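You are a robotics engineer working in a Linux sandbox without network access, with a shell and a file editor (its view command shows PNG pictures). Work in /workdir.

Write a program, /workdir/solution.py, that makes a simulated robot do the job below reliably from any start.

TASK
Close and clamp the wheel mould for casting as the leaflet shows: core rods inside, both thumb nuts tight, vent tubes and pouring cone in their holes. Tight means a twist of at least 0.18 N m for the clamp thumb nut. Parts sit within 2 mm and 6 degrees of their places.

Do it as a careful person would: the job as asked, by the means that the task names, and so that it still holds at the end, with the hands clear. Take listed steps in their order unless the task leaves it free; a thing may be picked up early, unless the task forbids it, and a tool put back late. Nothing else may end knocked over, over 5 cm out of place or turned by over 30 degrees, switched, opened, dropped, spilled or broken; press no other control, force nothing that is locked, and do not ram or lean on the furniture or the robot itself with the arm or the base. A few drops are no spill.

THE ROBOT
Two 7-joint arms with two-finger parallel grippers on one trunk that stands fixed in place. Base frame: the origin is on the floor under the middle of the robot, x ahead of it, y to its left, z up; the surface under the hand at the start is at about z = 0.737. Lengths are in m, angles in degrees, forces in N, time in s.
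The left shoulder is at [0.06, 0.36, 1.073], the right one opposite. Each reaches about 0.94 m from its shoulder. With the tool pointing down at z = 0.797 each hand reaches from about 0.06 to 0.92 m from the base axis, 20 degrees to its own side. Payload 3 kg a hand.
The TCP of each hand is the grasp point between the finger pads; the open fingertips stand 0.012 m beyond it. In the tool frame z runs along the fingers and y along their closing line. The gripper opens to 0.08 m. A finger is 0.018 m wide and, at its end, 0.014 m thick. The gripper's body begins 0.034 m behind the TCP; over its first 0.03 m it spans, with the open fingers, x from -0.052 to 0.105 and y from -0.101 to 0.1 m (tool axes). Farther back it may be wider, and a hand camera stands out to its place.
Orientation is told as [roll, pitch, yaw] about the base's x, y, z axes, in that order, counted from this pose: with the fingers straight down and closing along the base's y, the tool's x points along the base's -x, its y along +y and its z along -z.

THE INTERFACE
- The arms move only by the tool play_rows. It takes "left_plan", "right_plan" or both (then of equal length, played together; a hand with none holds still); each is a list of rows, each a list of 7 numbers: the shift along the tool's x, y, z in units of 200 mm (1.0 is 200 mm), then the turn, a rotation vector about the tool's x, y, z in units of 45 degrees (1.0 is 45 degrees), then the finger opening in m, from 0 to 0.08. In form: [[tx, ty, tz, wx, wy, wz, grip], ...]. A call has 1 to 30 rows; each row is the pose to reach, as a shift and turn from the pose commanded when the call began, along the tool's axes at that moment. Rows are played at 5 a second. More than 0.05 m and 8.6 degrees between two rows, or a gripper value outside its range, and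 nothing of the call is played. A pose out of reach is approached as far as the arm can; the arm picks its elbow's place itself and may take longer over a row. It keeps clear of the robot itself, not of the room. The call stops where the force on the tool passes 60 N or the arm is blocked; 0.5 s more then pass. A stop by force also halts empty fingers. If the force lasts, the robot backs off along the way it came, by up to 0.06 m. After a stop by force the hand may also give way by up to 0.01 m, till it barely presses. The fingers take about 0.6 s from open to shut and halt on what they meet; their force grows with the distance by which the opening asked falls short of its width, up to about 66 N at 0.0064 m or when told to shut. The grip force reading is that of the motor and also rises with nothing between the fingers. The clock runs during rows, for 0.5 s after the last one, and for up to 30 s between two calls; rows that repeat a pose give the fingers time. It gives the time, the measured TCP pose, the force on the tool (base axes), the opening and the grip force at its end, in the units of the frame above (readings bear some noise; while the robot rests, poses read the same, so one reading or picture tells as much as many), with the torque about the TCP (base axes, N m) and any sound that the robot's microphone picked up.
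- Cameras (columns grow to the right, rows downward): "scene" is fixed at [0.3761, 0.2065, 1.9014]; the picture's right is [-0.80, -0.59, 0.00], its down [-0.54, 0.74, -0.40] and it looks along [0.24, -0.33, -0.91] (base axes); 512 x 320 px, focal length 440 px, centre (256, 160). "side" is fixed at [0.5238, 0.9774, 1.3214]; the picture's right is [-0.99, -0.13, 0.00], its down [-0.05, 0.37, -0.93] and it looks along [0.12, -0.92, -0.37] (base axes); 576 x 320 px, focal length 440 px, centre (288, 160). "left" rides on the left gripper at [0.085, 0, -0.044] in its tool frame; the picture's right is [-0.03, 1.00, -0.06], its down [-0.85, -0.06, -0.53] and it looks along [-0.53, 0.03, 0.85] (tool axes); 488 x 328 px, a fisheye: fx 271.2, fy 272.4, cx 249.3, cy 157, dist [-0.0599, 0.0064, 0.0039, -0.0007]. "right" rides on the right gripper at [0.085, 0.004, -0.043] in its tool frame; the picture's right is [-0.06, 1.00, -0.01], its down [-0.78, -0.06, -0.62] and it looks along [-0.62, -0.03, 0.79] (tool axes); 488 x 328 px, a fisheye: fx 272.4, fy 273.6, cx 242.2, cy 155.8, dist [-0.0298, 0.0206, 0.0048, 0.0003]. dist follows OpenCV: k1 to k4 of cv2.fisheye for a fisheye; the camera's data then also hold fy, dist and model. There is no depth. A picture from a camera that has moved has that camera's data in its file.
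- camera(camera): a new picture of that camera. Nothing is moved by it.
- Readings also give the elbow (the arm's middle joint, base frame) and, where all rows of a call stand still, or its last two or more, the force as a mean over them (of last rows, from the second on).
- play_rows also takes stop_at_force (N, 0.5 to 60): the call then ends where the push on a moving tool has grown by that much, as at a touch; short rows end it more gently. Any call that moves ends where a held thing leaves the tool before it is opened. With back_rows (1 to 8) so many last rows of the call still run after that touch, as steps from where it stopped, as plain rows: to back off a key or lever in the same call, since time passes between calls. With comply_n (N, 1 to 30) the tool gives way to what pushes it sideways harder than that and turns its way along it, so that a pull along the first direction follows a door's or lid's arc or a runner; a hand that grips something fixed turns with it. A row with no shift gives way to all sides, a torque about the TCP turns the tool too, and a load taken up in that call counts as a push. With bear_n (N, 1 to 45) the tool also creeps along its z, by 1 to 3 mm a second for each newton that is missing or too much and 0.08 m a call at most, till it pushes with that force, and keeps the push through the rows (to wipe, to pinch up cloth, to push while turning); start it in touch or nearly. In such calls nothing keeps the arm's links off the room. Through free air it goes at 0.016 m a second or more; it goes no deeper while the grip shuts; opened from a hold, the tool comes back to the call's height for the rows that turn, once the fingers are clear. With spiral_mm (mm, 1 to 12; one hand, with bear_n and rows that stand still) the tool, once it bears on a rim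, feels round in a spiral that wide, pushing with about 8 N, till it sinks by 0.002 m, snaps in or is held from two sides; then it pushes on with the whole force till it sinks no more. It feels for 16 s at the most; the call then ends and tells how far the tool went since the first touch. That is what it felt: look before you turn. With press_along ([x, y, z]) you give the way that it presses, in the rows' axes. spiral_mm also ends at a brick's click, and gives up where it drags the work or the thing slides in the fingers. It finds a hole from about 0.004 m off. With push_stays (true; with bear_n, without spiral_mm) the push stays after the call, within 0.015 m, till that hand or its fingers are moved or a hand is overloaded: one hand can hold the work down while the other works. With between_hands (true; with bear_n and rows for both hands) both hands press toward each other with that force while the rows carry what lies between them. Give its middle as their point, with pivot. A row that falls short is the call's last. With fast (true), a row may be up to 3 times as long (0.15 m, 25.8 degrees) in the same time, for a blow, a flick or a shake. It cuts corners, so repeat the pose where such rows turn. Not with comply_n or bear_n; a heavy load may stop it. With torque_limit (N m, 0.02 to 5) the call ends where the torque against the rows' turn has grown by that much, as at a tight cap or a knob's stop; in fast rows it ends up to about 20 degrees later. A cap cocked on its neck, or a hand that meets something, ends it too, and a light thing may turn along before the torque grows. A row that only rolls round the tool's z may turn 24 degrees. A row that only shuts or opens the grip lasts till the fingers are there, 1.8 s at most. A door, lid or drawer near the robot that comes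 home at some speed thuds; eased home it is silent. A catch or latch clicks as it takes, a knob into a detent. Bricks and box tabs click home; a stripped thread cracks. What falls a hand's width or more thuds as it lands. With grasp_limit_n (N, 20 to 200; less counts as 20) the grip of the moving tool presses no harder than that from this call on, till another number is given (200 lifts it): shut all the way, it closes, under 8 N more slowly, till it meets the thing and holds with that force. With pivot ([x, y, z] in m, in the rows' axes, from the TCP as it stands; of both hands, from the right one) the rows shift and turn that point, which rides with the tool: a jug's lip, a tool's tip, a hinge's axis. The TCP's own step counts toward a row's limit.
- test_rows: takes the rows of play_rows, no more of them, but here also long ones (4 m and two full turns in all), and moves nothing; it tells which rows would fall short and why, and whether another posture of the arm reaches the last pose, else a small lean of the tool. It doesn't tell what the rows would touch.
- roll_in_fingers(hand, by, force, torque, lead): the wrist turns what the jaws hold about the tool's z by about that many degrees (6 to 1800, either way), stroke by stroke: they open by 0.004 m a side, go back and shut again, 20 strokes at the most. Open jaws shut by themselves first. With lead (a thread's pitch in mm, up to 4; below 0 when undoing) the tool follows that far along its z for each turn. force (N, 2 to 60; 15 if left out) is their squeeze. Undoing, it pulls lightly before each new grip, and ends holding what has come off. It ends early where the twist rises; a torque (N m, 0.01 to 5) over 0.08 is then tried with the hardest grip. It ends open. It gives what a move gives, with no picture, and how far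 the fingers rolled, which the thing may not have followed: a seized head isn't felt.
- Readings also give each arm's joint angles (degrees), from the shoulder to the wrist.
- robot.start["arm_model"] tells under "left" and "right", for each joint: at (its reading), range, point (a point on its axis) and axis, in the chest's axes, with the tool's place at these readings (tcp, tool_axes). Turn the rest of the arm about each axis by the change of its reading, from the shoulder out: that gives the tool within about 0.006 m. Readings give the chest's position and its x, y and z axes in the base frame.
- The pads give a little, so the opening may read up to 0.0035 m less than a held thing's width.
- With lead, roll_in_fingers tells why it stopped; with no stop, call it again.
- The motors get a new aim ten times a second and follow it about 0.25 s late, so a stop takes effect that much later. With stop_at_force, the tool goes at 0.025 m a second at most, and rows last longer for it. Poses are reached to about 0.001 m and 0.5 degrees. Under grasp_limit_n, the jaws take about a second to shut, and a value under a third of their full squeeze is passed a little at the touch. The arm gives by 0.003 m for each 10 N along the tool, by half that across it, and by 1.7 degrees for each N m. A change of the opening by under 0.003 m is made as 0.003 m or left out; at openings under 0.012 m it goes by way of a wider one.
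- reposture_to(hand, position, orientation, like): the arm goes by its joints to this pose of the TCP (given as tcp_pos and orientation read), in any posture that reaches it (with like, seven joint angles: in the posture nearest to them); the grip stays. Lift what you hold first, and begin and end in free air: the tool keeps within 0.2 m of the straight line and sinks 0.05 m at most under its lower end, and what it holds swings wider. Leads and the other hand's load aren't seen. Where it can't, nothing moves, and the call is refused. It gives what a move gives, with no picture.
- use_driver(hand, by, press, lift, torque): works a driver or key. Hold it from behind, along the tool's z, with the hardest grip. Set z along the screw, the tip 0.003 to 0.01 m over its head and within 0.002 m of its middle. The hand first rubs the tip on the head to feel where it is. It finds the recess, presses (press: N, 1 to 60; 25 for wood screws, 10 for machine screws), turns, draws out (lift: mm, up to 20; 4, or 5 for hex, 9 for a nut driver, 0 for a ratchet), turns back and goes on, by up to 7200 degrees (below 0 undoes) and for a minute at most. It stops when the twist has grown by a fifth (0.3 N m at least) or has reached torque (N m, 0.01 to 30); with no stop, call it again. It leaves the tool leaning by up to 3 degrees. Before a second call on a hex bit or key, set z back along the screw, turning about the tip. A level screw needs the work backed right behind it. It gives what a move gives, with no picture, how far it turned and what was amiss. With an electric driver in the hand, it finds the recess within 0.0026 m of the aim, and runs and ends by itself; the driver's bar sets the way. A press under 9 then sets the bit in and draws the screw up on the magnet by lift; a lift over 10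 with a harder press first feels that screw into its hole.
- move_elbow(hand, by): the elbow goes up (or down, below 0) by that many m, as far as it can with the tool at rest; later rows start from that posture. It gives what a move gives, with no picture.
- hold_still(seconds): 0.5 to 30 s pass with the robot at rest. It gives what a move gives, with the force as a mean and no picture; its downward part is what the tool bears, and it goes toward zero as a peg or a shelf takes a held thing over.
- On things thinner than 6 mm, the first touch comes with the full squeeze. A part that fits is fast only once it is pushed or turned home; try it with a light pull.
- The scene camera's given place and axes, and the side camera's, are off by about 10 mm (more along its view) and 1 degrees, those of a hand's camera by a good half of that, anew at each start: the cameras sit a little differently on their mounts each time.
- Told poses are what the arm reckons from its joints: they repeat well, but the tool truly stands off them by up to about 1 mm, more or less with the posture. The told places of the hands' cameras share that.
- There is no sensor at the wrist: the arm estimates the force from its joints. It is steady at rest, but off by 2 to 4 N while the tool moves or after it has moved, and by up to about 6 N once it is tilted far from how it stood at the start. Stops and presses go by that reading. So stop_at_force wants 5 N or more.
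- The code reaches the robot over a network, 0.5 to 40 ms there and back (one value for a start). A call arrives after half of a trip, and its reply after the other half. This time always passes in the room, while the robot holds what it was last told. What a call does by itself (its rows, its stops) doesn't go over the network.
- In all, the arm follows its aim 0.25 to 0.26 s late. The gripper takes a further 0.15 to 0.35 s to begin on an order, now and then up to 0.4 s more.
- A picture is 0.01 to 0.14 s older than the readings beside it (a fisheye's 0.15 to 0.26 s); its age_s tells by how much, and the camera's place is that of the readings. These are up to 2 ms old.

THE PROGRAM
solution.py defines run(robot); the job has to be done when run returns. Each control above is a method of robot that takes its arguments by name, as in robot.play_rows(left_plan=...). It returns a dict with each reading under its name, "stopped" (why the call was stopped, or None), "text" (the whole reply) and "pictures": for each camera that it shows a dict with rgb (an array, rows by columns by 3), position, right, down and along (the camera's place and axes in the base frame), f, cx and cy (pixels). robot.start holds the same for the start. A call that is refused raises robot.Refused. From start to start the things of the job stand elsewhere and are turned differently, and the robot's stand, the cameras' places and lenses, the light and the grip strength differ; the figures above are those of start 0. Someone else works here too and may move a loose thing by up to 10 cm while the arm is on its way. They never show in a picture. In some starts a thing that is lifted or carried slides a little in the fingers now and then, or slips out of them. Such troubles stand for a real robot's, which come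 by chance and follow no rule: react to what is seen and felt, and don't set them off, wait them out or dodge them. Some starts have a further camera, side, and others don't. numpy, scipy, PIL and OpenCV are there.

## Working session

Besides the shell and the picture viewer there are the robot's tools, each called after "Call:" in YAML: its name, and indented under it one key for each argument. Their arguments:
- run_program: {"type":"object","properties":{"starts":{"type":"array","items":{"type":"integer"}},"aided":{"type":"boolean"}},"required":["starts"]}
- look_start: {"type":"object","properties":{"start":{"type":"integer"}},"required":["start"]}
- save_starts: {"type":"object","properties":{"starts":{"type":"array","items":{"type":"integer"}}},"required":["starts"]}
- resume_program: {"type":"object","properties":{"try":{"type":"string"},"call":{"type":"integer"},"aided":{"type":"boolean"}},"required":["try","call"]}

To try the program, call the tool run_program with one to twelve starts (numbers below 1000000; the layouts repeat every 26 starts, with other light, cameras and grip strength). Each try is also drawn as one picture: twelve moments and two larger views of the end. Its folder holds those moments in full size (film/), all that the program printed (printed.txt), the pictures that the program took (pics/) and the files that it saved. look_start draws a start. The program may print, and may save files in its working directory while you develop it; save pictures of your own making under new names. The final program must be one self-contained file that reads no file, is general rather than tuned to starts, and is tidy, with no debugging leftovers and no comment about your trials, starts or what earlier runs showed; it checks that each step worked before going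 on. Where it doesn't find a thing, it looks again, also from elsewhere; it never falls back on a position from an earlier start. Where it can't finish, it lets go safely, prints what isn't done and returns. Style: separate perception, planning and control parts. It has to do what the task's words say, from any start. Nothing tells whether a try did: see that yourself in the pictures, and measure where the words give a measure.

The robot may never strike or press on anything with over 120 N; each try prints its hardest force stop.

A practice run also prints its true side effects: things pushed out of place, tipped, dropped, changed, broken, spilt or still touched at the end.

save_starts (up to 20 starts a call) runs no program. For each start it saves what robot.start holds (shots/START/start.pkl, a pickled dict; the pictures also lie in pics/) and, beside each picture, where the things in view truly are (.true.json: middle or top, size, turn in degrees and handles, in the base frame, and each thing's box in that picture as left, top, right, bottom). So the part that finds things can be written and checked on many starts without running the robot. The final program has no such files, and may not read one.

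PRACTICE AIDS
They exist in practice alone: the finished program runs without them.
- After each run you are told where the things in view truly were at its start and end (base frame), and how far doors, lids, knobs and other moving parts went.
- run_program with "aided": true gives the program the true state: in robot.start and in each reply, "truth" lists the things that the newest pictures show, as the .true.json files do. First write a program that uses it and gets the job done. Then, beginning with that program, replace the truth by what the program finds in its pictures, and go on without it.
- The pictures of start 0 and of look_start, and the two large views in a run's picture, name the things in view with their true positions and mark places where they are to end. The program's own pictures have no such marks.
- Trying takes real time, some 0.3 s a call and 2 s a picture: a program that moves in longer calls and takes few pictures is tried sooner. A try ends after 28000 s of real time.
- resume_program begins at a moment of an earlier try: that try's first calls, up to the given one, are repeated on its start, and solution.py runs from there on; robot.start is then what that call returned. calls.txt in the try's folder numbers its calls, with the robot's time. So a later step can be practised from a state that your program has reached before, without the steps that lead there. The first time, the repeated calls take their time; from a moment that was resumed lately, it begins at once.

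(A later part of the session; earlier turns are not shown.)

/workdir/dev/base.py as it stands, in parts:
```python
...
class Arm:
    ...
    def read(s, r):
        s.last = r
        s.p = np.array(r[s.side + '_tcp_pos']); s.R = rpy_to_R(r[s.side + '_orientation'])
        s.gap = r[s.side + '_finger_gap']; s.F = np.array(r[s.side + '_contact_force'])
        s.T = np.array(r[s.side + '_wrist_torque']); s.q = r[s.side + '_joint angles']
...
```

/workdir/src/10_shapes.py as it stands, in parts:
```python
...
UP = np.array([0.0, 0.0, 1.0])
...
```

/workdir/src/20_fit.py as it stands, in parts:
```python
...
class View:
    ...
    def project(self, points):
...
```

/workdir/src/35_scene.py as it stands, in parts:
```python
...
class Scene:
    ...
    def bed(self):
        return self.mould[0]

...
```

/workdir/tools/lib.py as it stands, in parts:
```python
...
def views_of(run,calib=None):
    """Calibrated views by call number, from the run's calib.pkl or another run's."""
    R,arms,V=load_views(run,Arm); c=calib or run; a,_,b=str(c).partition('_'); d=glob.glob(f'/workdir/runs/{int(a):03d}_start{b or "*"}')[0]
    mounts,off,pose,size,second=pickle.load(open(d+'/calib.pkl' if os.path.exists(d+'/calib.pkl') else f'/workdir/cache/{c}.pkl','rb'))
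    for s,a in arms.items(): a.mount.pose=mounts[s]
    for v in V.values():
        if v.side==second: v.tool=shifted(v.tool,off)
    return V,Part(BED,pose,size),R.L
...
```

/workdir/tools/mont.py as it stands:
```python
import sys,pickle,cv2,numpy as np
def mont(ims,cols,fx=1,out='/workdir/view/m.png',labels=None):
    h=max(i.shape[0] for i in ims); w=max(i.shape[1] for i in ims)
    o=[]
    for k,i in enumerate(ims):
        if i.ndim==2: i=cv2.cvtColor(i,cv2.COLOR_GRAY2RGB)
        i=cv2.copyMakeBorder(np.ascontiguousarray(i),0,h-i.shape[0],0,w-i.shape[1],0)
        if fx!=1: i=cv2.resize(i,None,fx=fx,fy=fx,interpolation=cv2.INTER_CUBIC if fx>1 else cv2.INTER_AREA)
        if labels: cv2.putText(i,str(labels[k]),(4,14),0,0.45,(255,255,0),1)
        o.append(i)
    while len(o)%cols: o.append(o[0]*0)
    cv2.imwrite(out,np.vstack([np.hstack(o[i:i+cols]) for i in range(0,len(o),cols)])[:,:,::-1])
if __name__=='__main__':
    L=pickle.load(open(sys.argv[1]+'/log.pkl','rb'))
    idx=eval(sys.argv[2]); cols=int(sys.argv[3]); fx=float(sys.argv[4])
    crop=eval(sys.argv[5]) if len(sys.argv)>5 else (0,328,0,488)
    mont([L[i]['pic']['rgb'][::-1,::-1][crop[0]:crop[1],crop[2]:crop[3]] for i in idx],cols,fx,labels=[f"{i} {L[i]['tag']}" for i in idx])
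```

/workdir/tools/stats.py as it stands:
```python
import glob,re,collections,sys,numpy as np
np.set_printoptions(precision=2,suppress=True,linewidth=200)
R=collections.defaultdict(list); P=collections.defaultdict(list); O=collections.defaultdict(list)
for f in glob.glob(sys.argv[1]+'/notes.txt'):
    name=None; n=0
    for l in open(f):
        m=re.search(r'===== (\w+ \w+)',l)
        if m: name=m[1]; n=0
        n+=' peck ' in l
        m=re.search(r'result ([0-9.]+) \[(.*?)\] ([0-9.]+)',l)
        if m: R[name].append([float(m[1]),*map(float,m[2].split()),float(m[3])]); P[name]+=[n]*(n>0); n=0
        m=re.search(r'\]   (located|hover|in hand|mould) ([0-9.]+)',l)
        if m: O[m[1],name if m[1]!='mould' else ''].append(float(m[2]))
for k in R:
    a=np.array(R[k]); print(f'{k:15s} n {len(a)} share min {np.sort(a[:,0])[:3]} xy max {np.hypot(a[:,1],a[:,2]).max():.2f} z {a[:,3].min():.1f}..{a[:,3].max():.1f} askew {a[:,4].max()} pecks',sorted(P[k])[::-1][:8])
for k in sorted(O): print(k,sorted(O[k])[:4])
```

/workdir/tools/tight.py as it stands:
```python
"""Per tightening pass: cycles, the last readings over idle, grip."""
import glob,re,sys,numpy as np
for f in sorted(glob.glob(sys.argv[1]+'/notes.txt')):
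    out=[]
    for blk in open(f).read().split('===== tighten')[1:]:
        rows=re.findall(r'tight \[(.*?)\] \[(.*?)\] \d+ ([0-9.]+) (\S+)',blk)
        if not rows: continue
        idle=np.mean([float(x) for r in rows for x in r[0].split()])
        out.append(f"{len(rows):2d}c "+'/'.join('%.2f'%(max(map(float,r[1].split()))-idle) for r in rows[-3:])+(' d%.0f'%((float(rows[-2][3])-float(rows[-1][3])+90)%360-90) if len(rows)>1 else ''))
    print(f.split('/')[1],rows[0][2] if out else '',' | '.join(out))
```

Call:
run_program:
  starts: [302,304,306,307,308,309,310,311,296,297,299,300]
  aided: false

```text
start 302: the program ran to its end; ended at 1160 s after 725 calls; force stops 0; side effects: none; picture: runs/031_start302/film.png
truly, at the start (base frame, m): pink mould half middle [0.57, -0.203, 0.75], turned 169.0 degrees; blue mould half middle [0.643, 0.152, 0.749], turned 115.0 degrees; pressure plate middle [0.725, -0.079, 0.744], turned 98.0 degrees; brass core rod middle [0.755, 0.145, 0.754], turned 15.0 degrees; vent tube middle [0.729, 0.07, 0.768], turned -5.0 degrees; brass core rod middle [0.748, 0.095, 0.754], turned 1.0 degrees; vent tube middle [0.725, 0.029, 0.768], turned 170.0 degrees; pouring cone middle [0.729, -0.238, 0.762], turned 153.0 degrees; clamp thumb nut middle [0.753, -0.176, 0.747], turned -16.0 degrees; clamp thumb nut middle [0.735, -0.325, 0.747], turned -71.0 degrees; clamp bed middle [0.612, -0.066, 0.768], turned -96.0 degrees; teal project board middle [0.654, -0.071, 0.744], turned -96.0 degrees; mould leaflet middle [0.924, -0.083, 0.865], turned -99.0 degrees
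truly, at the end (base frame, m): pink mould half middle [0.612, -0.072, 0.76], turned -98.0 degrees; blue mould half middle [0.612, -0.072, 0.774], turned 83.0 degrees; pressure plate middle [0.611, -0.073, 0.786], turned 83.0 degrees; brass core rod middle [0.615, -0.05, 0.766], turned -6.0 degrees; vent tube middle [0.619, -0.098, 0.799], turned -46.0 degrees; brass core rod middle [0.609, -0.094, 0.766], turned -53.0 degrees; vent tube middle [0.605, -0.046, 0.799], turned 128.0 degrees; pouring cone middle [0.612, -0.072, 0.795], turned -162.0 degrees; clamp thumb nut middle [0.603, -0.133, 0.797], turned 66.0 degrees; clamp thumb nut middle [0.619, -0.012, 0.797], turned -130.0 degrees
The mould is closed and clamped, with its tubes and cone in.
cpu 43

start 304: the program ran to its end; ended at 1220 s after 715 calls; force stops 0; side effects: none; picture: runs/031_start304/film.png
truly, at the start (base frame, m): pink mould half middle [0.683, -0.165, 0.755], turned 34.0 degrees; blue mould half middle [0.578, 0.147, 0.753], turned -63.0 degrees; pressure plate middle [0.79, -0.021, 0.749], turned 102.0 degrees; brass core rod middle [0.712, 0.235, 0.759], turned 173.0 degrees; vent tube middle [0.751, 0.147, 0.773], turned -72.0 degrees; brass core rod middle [0.744, 0.19, 0.761], turned 119.0 degrees; vent tube middle [0.758, 0.103, 0.773], turned -160.0 degrees; pouring cone middle [0.865, -0.113, 0.767], turned -130.0 degrees; clamp thumb nut middle [0.845, -0.215, 0.751], turned 13.0 degrees; clamp thumb nut middle [0.816, -0.266, 0.751], turned -121.0 degrees; clamp bed middle [0.671, -0.025, 0.774], turned -80.0 degrees; teal project board middle [0.715, -0.017, 0.748], turned -80.0 degrees
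truly, at the end (base frame, m): pink mould half middle [0.674, -0.025, 0.765], turned 97.0 degrees; blue mould half middle [0.673, -0.025, 0.781], turned -83.0 degrees; pressure plate middle [0.674, -0.025, 0.793], turned 98.0 degrees; brass core rod middle [0.677, -0.048, 0.772], turned 142.0 degrees; vent tube middle [0.687, -0.05, 0.806], turned -107.0 degrees; vent tube middle [0.659, 0.0, 0.806], turned 165.0 degrees; pouring cone middle [0.673, -0.025, 0.802], turned -70.0 degrees; clamp thumb nut middle [0.682, -0.088, 0.804], turned -100.0 degrees; clamp thumb nut middle [0.665, 0.039, 0.804], turned 6.0 degrees
Setback: the thumb nut is not where it was.
The mould is closed and clamped, with its tubes and cone in.
cpu 55

start 306: the program ran to its end; ended at 1148 s after 705 calls; force stops 0; side effects: none; picture: runs/031_start306/film.png
truly, at the start (base frame, m): pink mould half middle [0.629, 0.239, 0.761], turned 88.0 degrees; blue mould half middle [0.625, -0.12, 0.76], turned -115.0 degrees; pressure plate middle [0.722, 0.041, 0.755], turned -97.0 degrees; brass core rod middle [0.747, 0.278, 0.765], turned 123.0 degrees; vent tube middle [0.706, 0.199, 0.777], turned 38.0 degrees; brass core rod middle [0.71, 0.26, 0.765], turned -24.0 degrees; vent tube middle [0.728, 0.164, 0.779], turned 140.0 degrees; pouring cone middle [0.777, -0.035, 0.773], turned -104.0 degrees; clamp thumb nut middle [0.757, -0.148, 0.758], turned -3.0 degrees; clamp thumb nut middle [0.695, -0.193, 0.758], turned -36.0 degrees; clamp bed middle [0.625, 0.058, 0.78], turned -91.0 degrees; teal project board middle [0.667, 0.058, 0.755], turned -91.0 degrees; mould leaflet middle [0.929, 0.073, 0.876], turned -91.0 degrees
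truly, at the end (base frame, m): pink mould half middle [0.625, 0.056, 0.771], turned 85.0 degrees; blue mould half middle [0.626, 0.056, 0.786], turned -95.0 degrees; pressure plate middle [0.625, 0.055, 0.798], turned -95.0 degrees; brass core rod middle [0.628, 0.078, 0.777], turned 100.0 degrees; vent tube middle [0.618, 0.081, 0.81], turned -4.0 degrees; brass core rod middle [0.623, 0.034, 0.777], turned -88.0 degrees; vent tube middle [0.633, 0.03, 0.81], turned 94.0 degrees; pouring cone middle [0.625, 0.055, 0.806], turned -73.0 degrees; clamp thumb nut middle [0.62, -0.005, 0.808], turned 106.0 degrees; clamp thumb nut middle [0.631, 0.117, 0.808], turned -3.0 degrees
The mould is closed and clamped, with its tubes and cone in.
cpu 42

start 307: the program ran to its end; ended at 1214 s after 702 calls; force stops 0; side effects: none; picture: runs/031_start307/film.png
truly, at the start (base frame, m): pink mould half middle [0.608, 0.12, 0.755], turned 27.0 degrees; blue mould half middle [0.631, -0.282, 0.753], turned 162.0 degrees; pressure plate middle [0.756, -0.059, 0.748], turned -112.0 degrees; brass core rod middle [0.754, 0.181, 0.759], turned -97.0 degrees; vent tube middle [0.748, 0.101, 0.771], turned -20.0 degrees; brass core rod middle [0.778, 0.133, 0.761], turned 161.0 degrees; vent tube middle [0.767, 0.044, 0.773], turned -160.0 degrees; pouring cone middle [0.747, -0.292, 0.767], turned 49.0 degrees; clamp thumb nut middle [0.813, -0.116, 0.751], turned 86.0 degrees; clamp thumb nut middle [0.716, -0.407, 0.751], turned -93.0 degrees; clamp bed middle [0.644, -0.057, 0.774], turned -97.0 degrees; teal project board middle [0.688, -0.062, 0.747], turned -97.0 degrees
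truly, at the end (base frame, m): pink mould half middle [0.645, -0.057, 0.765], turned 81.0 degrees; blue mould half middle [0.645, -0.057, 0.781], turned -99.0 degrees; pressure plate middle [0.644, -0.058, 0.794], turned -99.0 degrees; brass core rod middle [0.648, -0.034, 0.772], turned -144.0 degrees; vent tube middle [0.639, -0.029, 0.807], turned -67.0 degrees; brass core rod middle [0.641, -0.081, 0.772], turned 86.0 degrees; vent tube middle [0.652, -0.086, 0.807], turned 161.0 degrees; pouring cone middle [0.645, -0.057, 0.803], turned 96.0 degrees; clamp thumb nut middle [0.634, -0.123, 0.805], turned 106.0 degrees; clamp thumb nut middle [0.655, 0.007, 0.805], turned 153.0 degrees
The mould is closed and clamped, with its tubes and cone in.
cpu 64

start 308: the program ran to its end; ended at 1236 s after 728 calls; force stops 0; side effects: none; picture: runs/031_start308/film.png
truly, at the start (base frame, m): pink mould half middle [0.701, 0.096, 0.75], turned 20.0 degrees; blue mould half middle [0.651, -0.274, 0.748], turned 159.0 degrees; pressure plate middle [0.743, -0.1, 0.744], turned 80.0 degrees; brass core rod middle [0.785, 0.128, 0.756], turned -62.0 degrees; vent tube middle [0.744, 0.048, 0.766], turned 20.0 degrees; brass core rod middle [0.778, 0.087, 0.756], turned -104.0 degrees; vent tube middle [0.764, 0.005, 0.767], turned -153.0 degrees; pouring cone middle [0.827, -0.111, 0.761], turned -99.0 degrees; clamp thumb nut middle [0.804, -0.055, 0.747], turned 36.0 degrees; clamp thumb nut middle [0.693, -0.458, 0.738], turned -35.0 degrees; clamp bed middle [0.645, -0.083, 0.768], turned -100.0 degrees; teal project board middle [0.687, -0.09, 0.743], turned -100.0 degrees
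truly, at the end (base frame, m): pink mould half middle [0.642, -0.084, 0.759], turned -99.0 degrees; blue mould half middle [0.643, -0.085, 0.774], turned -99.0 degrees; pressure plate middle [0.642, -0.085, 0.786], turned 80.0 degrees; brass core rod middle [0.639, -0.106, 0.766], turned -49.0 degrees; vent tube middle [0.636, -0.058, 0.799], turned -26.0 degrees; brass core rod middle [0.646, -0.062, 0.766], turned -119.0 degrees; vent tube middle [0.648, -0.111, 0.799], turned 168.0 degrees; pouring cone middle [0.642, -0.085, 0.795], turned -25.0 degrees; clamp thumb nut middle [0.632, -0.145, 0.796], turned 137.0 degrees; clamp thumb nut middle [0.652, -0.024, 0.797], turned -60.0 degrees
Setback: the thumb nut is not where it was.
The mould is closed and clamped, with its tubes and cone in.
cpu 73

start 309: the program ran to its end; ended at 1230 s after 761 calls; force stops 0; side effects: none; picture: runs/031_start309/film.png
truly, at the start (base frame, m): pink mould half middle [0.628, 0.199, 0.75], turned -86.0 degrees; blue mould half middle [0.649, -0.194, 0.749], turned 120.0 degrees; pressure plate middle [0.779, -0.038, 0.744], turned 87.0 degrees; vent tube middle [0.802, 0.108, 0.768], turned 20.0 degrees; brass core rod middle [0.784, 0.156, 0.754], turned 13.0 degrees; vent tube middle [0.798, 0.065, 0.768], turned -133.0 degrees; pouring cone middle [0.86, -0.002, 0.762], turned -175.0 degrees; clamp thumb nut middle [0.827, -0.175, 0.747], turned -142.0 degrees; clamp thumb nut middle [0.672, -0.318, 0.747], turned 87.0 degrees; clamp bed middle [0.682, -0.034, 0.769], turned -96.0 degrees; teal project board middle [0.725, -0.039, 0.743], turned -96.0 degrees
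truly, at the end (base frame, m): pink mould half middle [0.684, -0.038, 0.76], turned -96.0 degrees; blue mould half middle [0.684, -0.038, 0.775], turned 84.0 degrees; pressure plate middle [0.683, -0.038, 0.788], turned 84.0 degrees; vent tube middle [0.676, -0.011, 0.801], turned -16.0 degrees; brass core rod middle [0.686, -0.014, 0.767], turned 9.0 degrees; vent tube middle [0.691, -0.065, 0.801], turned -170.0 degrees; pouring cone middle [0.684, -0.038, 0.797], turned 163.0 degrees; clamp thumb nut middle [0.677, -0.1, 0.798], turned -75.0 degrees; clamp thumb nut middle [0.69, 0.025, 0.799], turned 22.0 degrees
The mould is closed and clamped, with its tubes and cone in.
cpu 44

start 310: the program ran to its end; ended at 1243 s after 706 calls; force stops 0; side effects: none; picture: runs/031_start310/film.png
truly, at the start (base frame, m): pink mould half middle [0.581, -0.182, 0.756], turned -61.0 degrees; blue mould half middle [0.547, 0.163, 0.754], turned 148.0 degrees; pressure plate middle [0.693, -0.03, 0.749], turned 78.0 degrees; brass core rod middle [0.68, 0.227, 0.76], turned 94.0 degrees; vent tube middle [0.685, 0.144, 0.773], turned 107.0 degrees; brass core rod middle [0.705, 0.191, 0.762], turned 153.0 degrees; vent tube middle [0.704, 0.101, 0.775], turned -67.0 degrees; pouring cone middle [0.731, -0.162, 0.768], turned -127.0 degrees; clamp thumb nut middle [0.751, 0.09, 0.752], turned 153.0 degrees; clamp thumb nut middle [0.737, -0.306, 0.752], turned 84.0 degrees; clamp bed middle [0.594, -0.013, 0.775], turned -90.0 degrees; teal project board middle [0.639, -0.013, 0.749], turned -90.0 degrees; mould leaflet middle [0.907, -0.031, 0.869], turned -91.0 degrees
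truly, at the end (base frame, m): pink mould half middle [0.597, -0.015, 0.766], turned -92.0 degrees; blue mould half middle [0.597, -0.016, 0.782], turned 88.0 degrees; pressure plate middle [0.597, -0.016, 0.795], turned 88.0 degrees; brass core rod middle [0.596, -0.039, 0.773], turned 66.0 degrees; vent tube middle [0.607, -0.043, 0.808], turned 63.0 degrees; brass core rod middle [0.598, 0.009, 0.773], turned 143.0 degrees; vent tube middle [0.587, 0.012, 0.808], turned -92.0 degrees; pouring cone middle [0.597, -0.016, 0.804], turned -95.0 degrees; clamp thumb nut middle [0.594, -0.081, 0.806], turned 37.0 degrees; clamp thumb nut middle [0.599, 0.05, 0.806], turned -123.0 degrees
Setback: the pink mould half is not where it was.
The mould is closed and clamped, with its tubes and cone in.
cpu 61

start 311: the program ran to its end; ended at 1187 s after 698 calls; force stops 0; side effects: none; picture: runs/031_start311/film.png
truly, at the start (base frame, m): pink mould half middle [0.702, 0.164, 0.751], turned -177.0 degrees; blue mould half middle [0.747, -0.239, 0.75], turned 112.0 degrees; pressure plate middle [0.807, -0.065, 0.745], turned -93.0 degrees; brass core rod middle [0.773, 0.16, 0.757], turned 20.0 degrees; vent tube middle [0.789, 0.077, 0.769], turned -93.0 degrees; brass core rod middle [0.766, 0.098, 0.755], turned -76.0 degrees; vent tube middle [0.796, 0.035, 0.769], turned 113.0 degrees; pouring cone middle [0.88, -0.197, 0.763], turned 126.0 degrees; clamp thumb nut middle [0.816, -0.264, 0.748], turned -6.0 degrees; clamp thumb nut middle [0.821, -0.401, 0.748], turned -12.0 degrees; clamp bed middle [0.715, -0.09, 0.77], turned -79.0 degrees; teal project board middle [0.756, -0.083, 0.745], turned -79.0 degrees
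truly, at the end (base frame, m): pink mould half middle [0.715, -0.09, 0.761], turned 100.0 degrees; blue mould half middle [0.715, -0.09, 0.776], turned 100.0 degrees; pressure plate middle [0.715, -0.091, 0.788], turned -80.0 degrees; brass core rod middle [0.719, -0.112, 0.768], turned 5.0 degrees; vent tube middle [0.7, -0.067, 0.801], turned -117.0 degrees; brass core rod middle [0.71, -0.068, 0.768], turned -94.0 degrees; vent tube middle [0.73, -0.113, 0.801], turned 96.0 degrees; pouring cone middle [0.715, -0.09, 0.797], turned -180.0 degrees; clamp thumb nut middle [0.703, -0.029, 0.799], turned 136.0 degrees; clamp thumb nut middle [0.726, -0.152, 0.798], turned -136.0 degrees
The mould is closed and clamped, with its tubes and cone in.
cpu 43

start 296: the program ran to its end; ended at 1192 s after 714 calls; force stops 0; side effects: none; picture: runs/031_start296/film.png
truly, at the start (base frame, m): pink mould half middle [0.575, 0.172, 0.762], turned -72.0 degrees; blue mould half middle [0.612, -0.219, 0.76], turned 22.0 degrees; pressure plate middle [0.722, -0.045, 0.755], turned 91.0 degrees; brass core rod middle [0.743, 0.226, 0.766], turned -17.0 degrees; vent tube middle [0.738, 0.116, 0.779], turned -12.0 degrees; brass core rod middle [0.741, 0.159, 0.768], turned 39.0 degrees; vent tube middle [0.735, 0.074, 0.779], turned 48.0 degrees; pouring cone middle [0.638, -0.146, 0.773], turned 19.0 degrees; clamp thumb nut middle [0.779, -0.189, 0.758], turned -170.0 degrees; clamp thumb nut middle [0.773, -0.294, 0.758], turned -106.0 degrees; clamp bed middle [0.622, -0.028, 0.78], turned -94.0 degrees; teal project board middle [0.665, -0.031, 0.755], turned -94.0 degrees
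truly, at the end (base frame, m): pink mould half middle [0.622, -0.024, 0.771], turned -96.0 degrees; blue mould half middle [0.622, -0.024, 0.786], turned 84.0 degrees; pressure plate middle [0.622, -0.025, 0.799], turned 84.0 degrees; brass core rod middle [0.625, -0.001, 0.778], turned -38.0 degrees; vent tube middle [0.614, 0.002, 0.812], turned -49.0 degrees; brass core rod middle [0.62, -0.047, 0.778], turned 18.0 degrees; vent tube middle [0.63, -0.051, 0.812], turned 10.0 degrees; pouring cone middle [0.622, -0.024, 0.807], turned 27.0 degrees; clamp thumb nut middle [0.616, -0.087, 0.809], turned -68.0 degrees; clamp thumb nut middle [0.628, 0.038, 0.809], turned -177.0 degrees
The mould is closed and clamped, with its tubes and cone in.
cpu 44

start 297: the program ran to its end; ended at 1211 s after 724 calls; force stops 0; side effects: none; picture: runs/031_start297/film.png
truly, at the start (base frame, m): pink mould half middle [0.564, 0.086, 0.762], turned -82.0 degrees; blue mould half middle [0.6, -0.257, 0.761], turned -163.0 degrees; pressure plate middle [0.73, -0.082, 0.756], turned -61.0 degrees; brass core rod middle [0.694, 0.16, 0.766], turned 43.0 degrees; vent tube middle [0.7, 0.07, 0.778], turned 168.0 degrees; brass core rod middle [0.694, 0.107, 0.766], turned -156.0 degrees; vent tube middle [0.721, 0.029, 0.78], turned 156.0 degrees; pouring cone middle [0.725, -0.255, 0.774], turned 170.0 degrees; clamp thumb nut middle [0.785, -0.036, 0.759], turned -105.0 degrees; clamp thumb nut middle [0.683, -0.329, 0.759], turned 70.0 degrees; clamp bed middle [0.62, -0.081, 0.781], turned -89.0 degrees; teal project board middle [0.662, -0.08, 0.755], turned -89.0 degrees
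truly, at the end (base frame, m): pink mould half middle [0.623, -0.081, 0.772], turned -90.0 degrees; blue mould half middle [0.623, -0.081, 0.787], turned -90.0 degrees; pressure plate middle [0.623, -0.082, 0.799], turned -89.0 degrees; brass core rod middle [0.624, -0.103, 0.778], turned 15.0 degrees; vent tube middle [0.613, -0.056, 0.812], turned 130.0 degrees; brass core rod middle [0.623, -0.058, 0.778], turned -165.0 degrees; vent tube middle [0.634, -0.106, 0.812], turned 150.0 degrees; pouring cone middle [0.623, -0.081, 0.807], turned -142.0 degrees; clamp thumb nut middle [0.624, -0.143, 0.809], turned -118.0 degrees; clamp thumb nut middle [0.623, -0.019, 0.809], turned -80.0 degrees
Setback: the pink mould half is not where it was.
The mould is closed and clamped, with its tubes and cone in.
cpu 73

start 299: the program ran to its end; ended at 1144 s after 670 calls; force stops 0; side effects: none; picture: runs/031_start299/film.png
truly, at the start (base frame, m): pink mould half middle [0.657, -0.003, 0.768], turned -169.0 degrees; blue mould half middle [0.577, 0.346, 0.766], turned 155.0 degrees; pressure plate middle [0.725, 0.136, 0.761], turned -93.0 degrees; brass core rod middle [0.693, 0.379, 0.774], turned -40.0 degrees; vent tube middle [0.702, 0.29, 0.787], turned -97.0 degrees; brass core rod middle [0.697, 0.335, 0.774], turned -59.0 degrees; vent tube middle [0.706, 0.245, 0.787], turned -114.0 degrees; pouring cone middle [0.759, -0.017, 0.78], turned -109.0 degrees; clamp thumb nut middle [0.695, -0.067, 0.764], turned 64.0 degrees; clamp thumb nut middle [0.684, -0.161, 0.764], turned 6.0 degrees; clamp bed middle [0.608, 0.121, 0.788], turned -84.0 degrees; teal project board middle [0.653, 0.125, 0.761], turned -84.0 degrees
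truly, at the end (base frame, m): pink mould half middle [0.609, 0.12, 0.778], turned -87.0 degrees; blue mould half middle [0.609, 0.12, 0.794], turned 93.0 degrees; pressure plate middle [0.608, 0.119, 0.807], turned -87.0 degrees; vent tube middle [0.621, 0.094, 0.82], turned -136.0 degrees; vent tube middle [0.596, 0.146, 0.821], turned -161.0 degrees; pouring cone middle [0.609, 0.12, 0.816], turned -66.0 degrees; clamp thumb nut middle [0.611, 0.054, 0.818], turned 50.0 degrees; clamp thumb nut middle [0.605, 0.185, 0.818], turned -109.0 degrees
The mould is closed and clamped, with its tubes and cone in.
cpu 46

start 300: the program ran to its end; ended at 1417 s after 811 calls; force stops 0; side effects: none; picture: runs/031_start300/film.png
truly, at the start (base frame, m): pink mould half middle [0.667, -0.144, 0.753], turned 75.0 degrees; blue mould half middle [0.677, 0.253, 0.751], turned 95.0 degrees; pressure plate middle [0.772, 0.018, 0.746], turned 87.0 degrees; brass core rod middle [0.779, 0.259, 0.757], turned 153.0 degrees; vent tube middle [0.791, 0.16, 0.771], turned -14.0 degrees; brass core rod middle [0.768, 0.195, 0.757], turned 151.0 degrees; vent tube middle [0.789, 0.117, 0.771], turned 99.0 degrees; pouring cone middle [0.848, -0.174, 0.765], turned -88.0 degrees; clamp thumb nut middle [0.746, -0.111, 0.749], turned 103.0 degrees; clamp thumb nut middle [0.774, -0.324, 0.749], turned 172.0 degrees; clamp bed middle [0.677, 0.011, 0.772], turned -93.0 degrees
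truly, at the end (base frame, m): pink mould half middle [0.675, 0.008, 0.763], turned 87.0 degrees; blue mould half middle [0.675, 0.008, 0.778], turned 87.0 degrees; pressure plate middle [0.675, 0.008, 0.791], turned 88.0 degrees; brass core rod middle [0.676, 0.031, 0.77], turned 132.0 degrees; vent tube middle [0.684, -0.019, 0.804], turned -51.0 degrees; brass core rod middle [0.674, -0.015, 0.77], turned 132.0 degrees; vent tube middle [0.666, 0.034, 0.804], turned 63.0 degrees; pouring cone middle [0.675, 0.007, 0.8], turned -36.0 degrees; clamp thumb nut middle [0.672, -0.056, 0.801], turned -68.0 degrees; clamp thumb nut middle [0.677, 0.072, 0.802], turned -154.0 degrees
Setback: the core rod slipped out of the fingers.
Setback: the pressure plate slipped out of the fingers.
Setback: the pressure plate slipped out of the fingers.
The mould is closed and clamped, with its tubes and cone in.
cpu 94
```

```bash
cd /workdir && cat > tools/verify.py <<'E'
"""The last view before the blue half goes on, and the last view of all, of each run."""
exec(open('/workdir/tools/lib.py').read())
import re
A,B,N=[],[],[]
for d in sorted(glob.glob(sys.argv[1])):
    run='%d_%s'%(int(d[5:8]),d.split('start')[1]); V,bed,L=views_of(run); txt=open(d+'/notes.txt').read()
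    b=int(re.findall(r'===== blue[^\n]*\n(?:   \[[^\n]*\n)*\[(\d+) t=\d+\]   mould',txt)[-1])
    for k,out in ((max(k for k in V if k<=b),A),(max(V),B)):
        v=V[k]; x,y=v.project(bed.origin+.04*UP).astype(int); out.append(np.pad(v.image.astype('u1'),((75,75),(110,110),(0,0)))[y:y+150,x:x+220][::-1,::-1])
    N.append(run)
ims=sum(((A[i:i+6]+[A[0]*0]*6)[:6]+(B[i:i+6]+[A[0]*0]*6)[:6] for i in range(0,len(A),6)),[]); lab=sum(((N[i:i+6]+['']*6)[:6]*2 for i in range(0,len(A),6)),[])
mont(ims,6,1,labels=lab)
E
python3 tools/verify.py 'runs/031*'; python3 tools/tight.py 'runs/031*' | sed 's/ d0//g'; python3 tools/stats.py 'runs/031*'; grep -h ' ! ' runs/031*/notes.txt | grep -v move_elbow | cut -c1-200 | sed 's/\[[0-9]*\]//' | sort | uniq -c | sort -rn | head
```

```text
031_start296 65.8 12c 0.25/0.37/0.67 |  5c 0.34/0.37/0.64 |  2c 0.53/0.61 |  2c 0.62/0.58
031_start297 38.6 14c 0.19/0.31/0.73 |  5c 0.06/0.36/0.65 |  2c 0.87/0.79 |  2c 0.87/0.78
031_start299 59.8 11c 0.25/0.47/0.28 |  8c 0.15/0.30/0.46 |  2c 0.94/1.16 |  2c 1.51/1.45
031_start300 31.6 12c 0.38/0.41/0.59 |  8c 0.25/0.40/0.58 |  2c 0.57/0.56 |  2c 0.59/0.68
031_start302 32.6 14c 0.23/0.30/0.53 | 12c 0.19/0.51/0.44 |  2c 0.66/0.50 |  2c 0.43/0.45
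031_start304 56.9 11c 0.33/0.23/0.95 |  6c 0.17/0.37/1.29 |  2c 1.18/1.18 |  2c 0.87/0.91
031_start306 57.9 16c 0.14/0.60/0.56 |  8c 0.31/0.38/0.73 |  2c 0.56/0.55 |  2c 0.65/0.57
031_start307 51.5 10c 0.26/0.33/1.22 |  9c 0.20/1.02/0.87 |  2c 0.90/0.56 |  2c 0.88/0.94
031_start308 57.3 13c 0.20/0.41/0.69 | 10c 0.13/0.55/0.59 |  2c 0.47/0.64 |  2c 0.51/0.55
031_start309 32.3 12c 0.33/0.40/0.28 | 13c 0.38/0.21/0.21 |  2c 0.50/0.25 |  6c 0.37/0.08/0.30
031_start310 61.1 11c 0.39/0.44/0.58 |  5c 0.23/0.40/0.51 |  2c 0.51/0.62 |  2c 0.53/0.55
031_start311 50.3 12c 0.25/0.34/0.47 |  9c 0.25/0.36/0.54 |  2c 0.47/0.59 |  2c 0.50/0.52
pink mould      n 12 share min [0.9  0.91 0.94] xy max 0.37 z -0.3..0.1 askew 0.3 pecks [1, 1, 1, 1, 1, 1, 1, 1]
core rod        n 36 share min [0.76 0.76 0.76] xy max 0.51 z -1.4..1.1 askew 0.2 pecks [2, 1, 1, 1, 1, 1, 1, 1]
blue mould      n 36 share min [0.69 0.76 0.77] xy max 0.81 z -4.7..1.6 askew 0.5 pecks [1, 1, 1, 1, 1, 1, 1, 1]
pressure plate  n 12 share min [0.76 0.8  0.84] xy max 0.79 z -0.6..0.9 askew 0.8 pecks [1, 1, 1, 1, 1, 1, 1, 1]
thumb nut       n 24 share min [0.81 0.82 0.83] xy max 1.36 z -0.9..0.8 askew 0.3 pecks [1, 1, 1, 1, 1, 1, 1, 1]
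vent tube       n 36 share min [0.69 0.72 0.77] xy max 1.05 z -0.1..2.3 askew 0.5 pecks [2, 2, 2, 1, 1, 1, 1, 1]
pouring cone    n 72 share min [0.61 0.65 0.69] xy max 0.89 z -0.5..1.8 askew 0.6 pecks [1, 1, 1, 1, 1, 1, 1, 1]
('hover', 'blue mould') [0.81, 0.88, 0.88, 0.88]
('hover', 'core rod') [0.53, 0.6, 0.6, 0.6]
('hover', 'pink mould') [0.78, 0.79, 0.8, 0.86]
('hover', 'pouring cone') [0.44, 0.5, 0.64, 0.67]
('hover', 'pressure plate') [0.91, 0.92, 0.93, 0.94]
('hover', 'thumb nut') [0.02, 0.05, 0.79, 0.83]
('hover', 'vent tube') [0.81, 0.82, 0.84, 0.85]
('in hand', 'blue mould') [0.85, 0.87, 0.89, 0.89]
('in hand', 'core rod') [0.57, 0.57, 0.58, 0.61]
('in hand', 'pink mould') [0.76, 0.77, 0.77, 0.77]
('in hand', 'pouring cone') [0.16, 0.42, 0.51, 0.56]
('in hand', 'pressure plate') [0.81, 0.83, 0.84, 0.89]
('in hand', 'thumb nut') [0.84, 0.9, 0.91, 0.92]
('in hand', 'vent tube') [0.74, 0.81, 0.81, 0.82]
('located', 'blue mould') [0.7, 0.86, 0.89, 0.89]
('located', 'core rod') [0.63, 0.63, 0.64, 0.65]
('located', 'pink mould') [0.02, 0.03, 0.82, 0.89]
('located', 'pouring cone') [0.68, 0.69, 0.81, 0.86]
('located', 'pressure plate') [0.97, 0.99, 0.99, 0.99]
('located', 'thumb nut') [0.72, 0.77, 0.81, 0.85]
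('located', 'vent tube') [0.77, 0.84, 0.85, 0.87]
('mould', '') [0.54, 0.62, 0.66, 0.72]
      1     ! play_rows stopped in row 7 (left hand): the held thing left the tool; 
      1     ! play_rows stopped in row 6 (left hand): the held thing left the tool; 
      1     ! play_rows stopped in row 5 (left hand): the held thing left the tool; 
```

View /workdir/view/m.png

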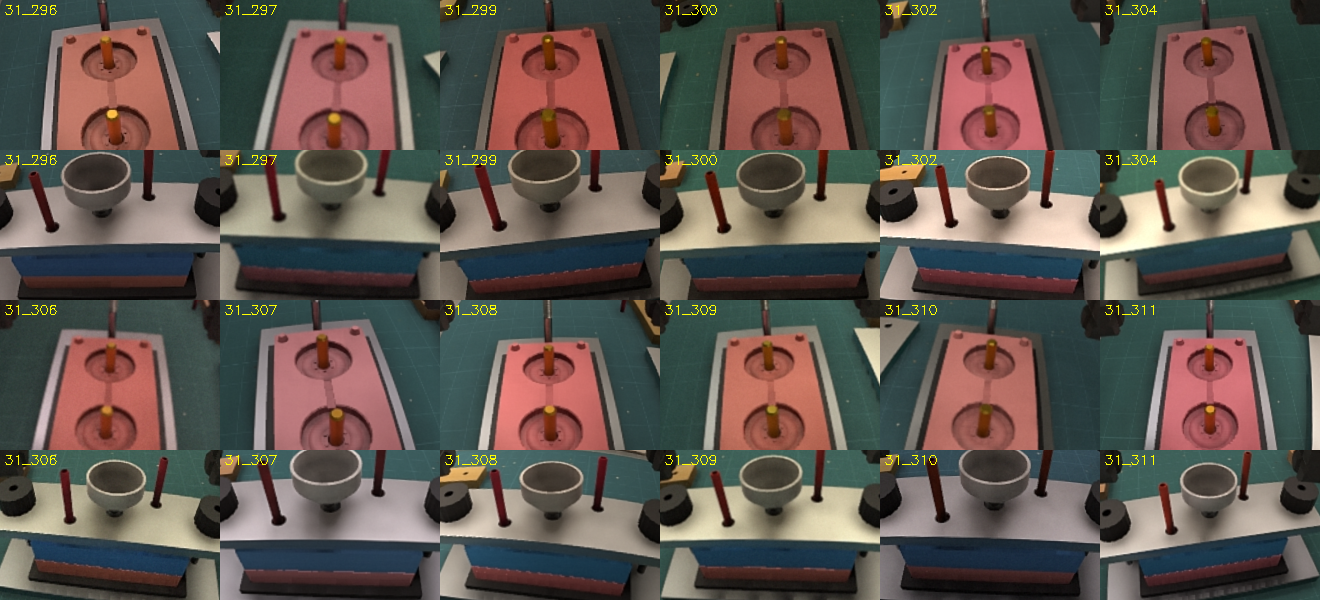

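```bash
cd /workdir && cat build.sh && wc -l src/*.py && ls runs | tail -30
```

```text
#!/bin/sh
# build.sh [dev files]  |  build.sh final
cd /workdir
if [ "$1" = final ]; then cat src/*.py | grep -v '^ *note(' > solution.py; else cat src/*.py "$@" dev/wrap.py > solution.py; fi
python3 -c "import ast;ast.parse(open('/workdir/solution.py').read())" && wc -l solution.py
  287 src/10_shapes.py
  302 src/20_fit.py
  272 src/30_find.py
   57 src/35_scene.py
  240 src/40_plan.py
  122 src/50_arm.py
  300 src/55_hand.py
  257 src/60_job.py
 1837 total
028_start220
028_start226
028_start230
028_start231
028_start233
029_start230
030_start209
030_start211
030_start214
030_start220
030_start230
030_start234
030_start236
030_start238
030_start239
030_start241
030_start242
030_start243
031_start296
031_start297
031_start299
031_start300
031_start302
031_start304
031_start306
031_start307
031_start308
031_start309
031_start310
031_start311
```

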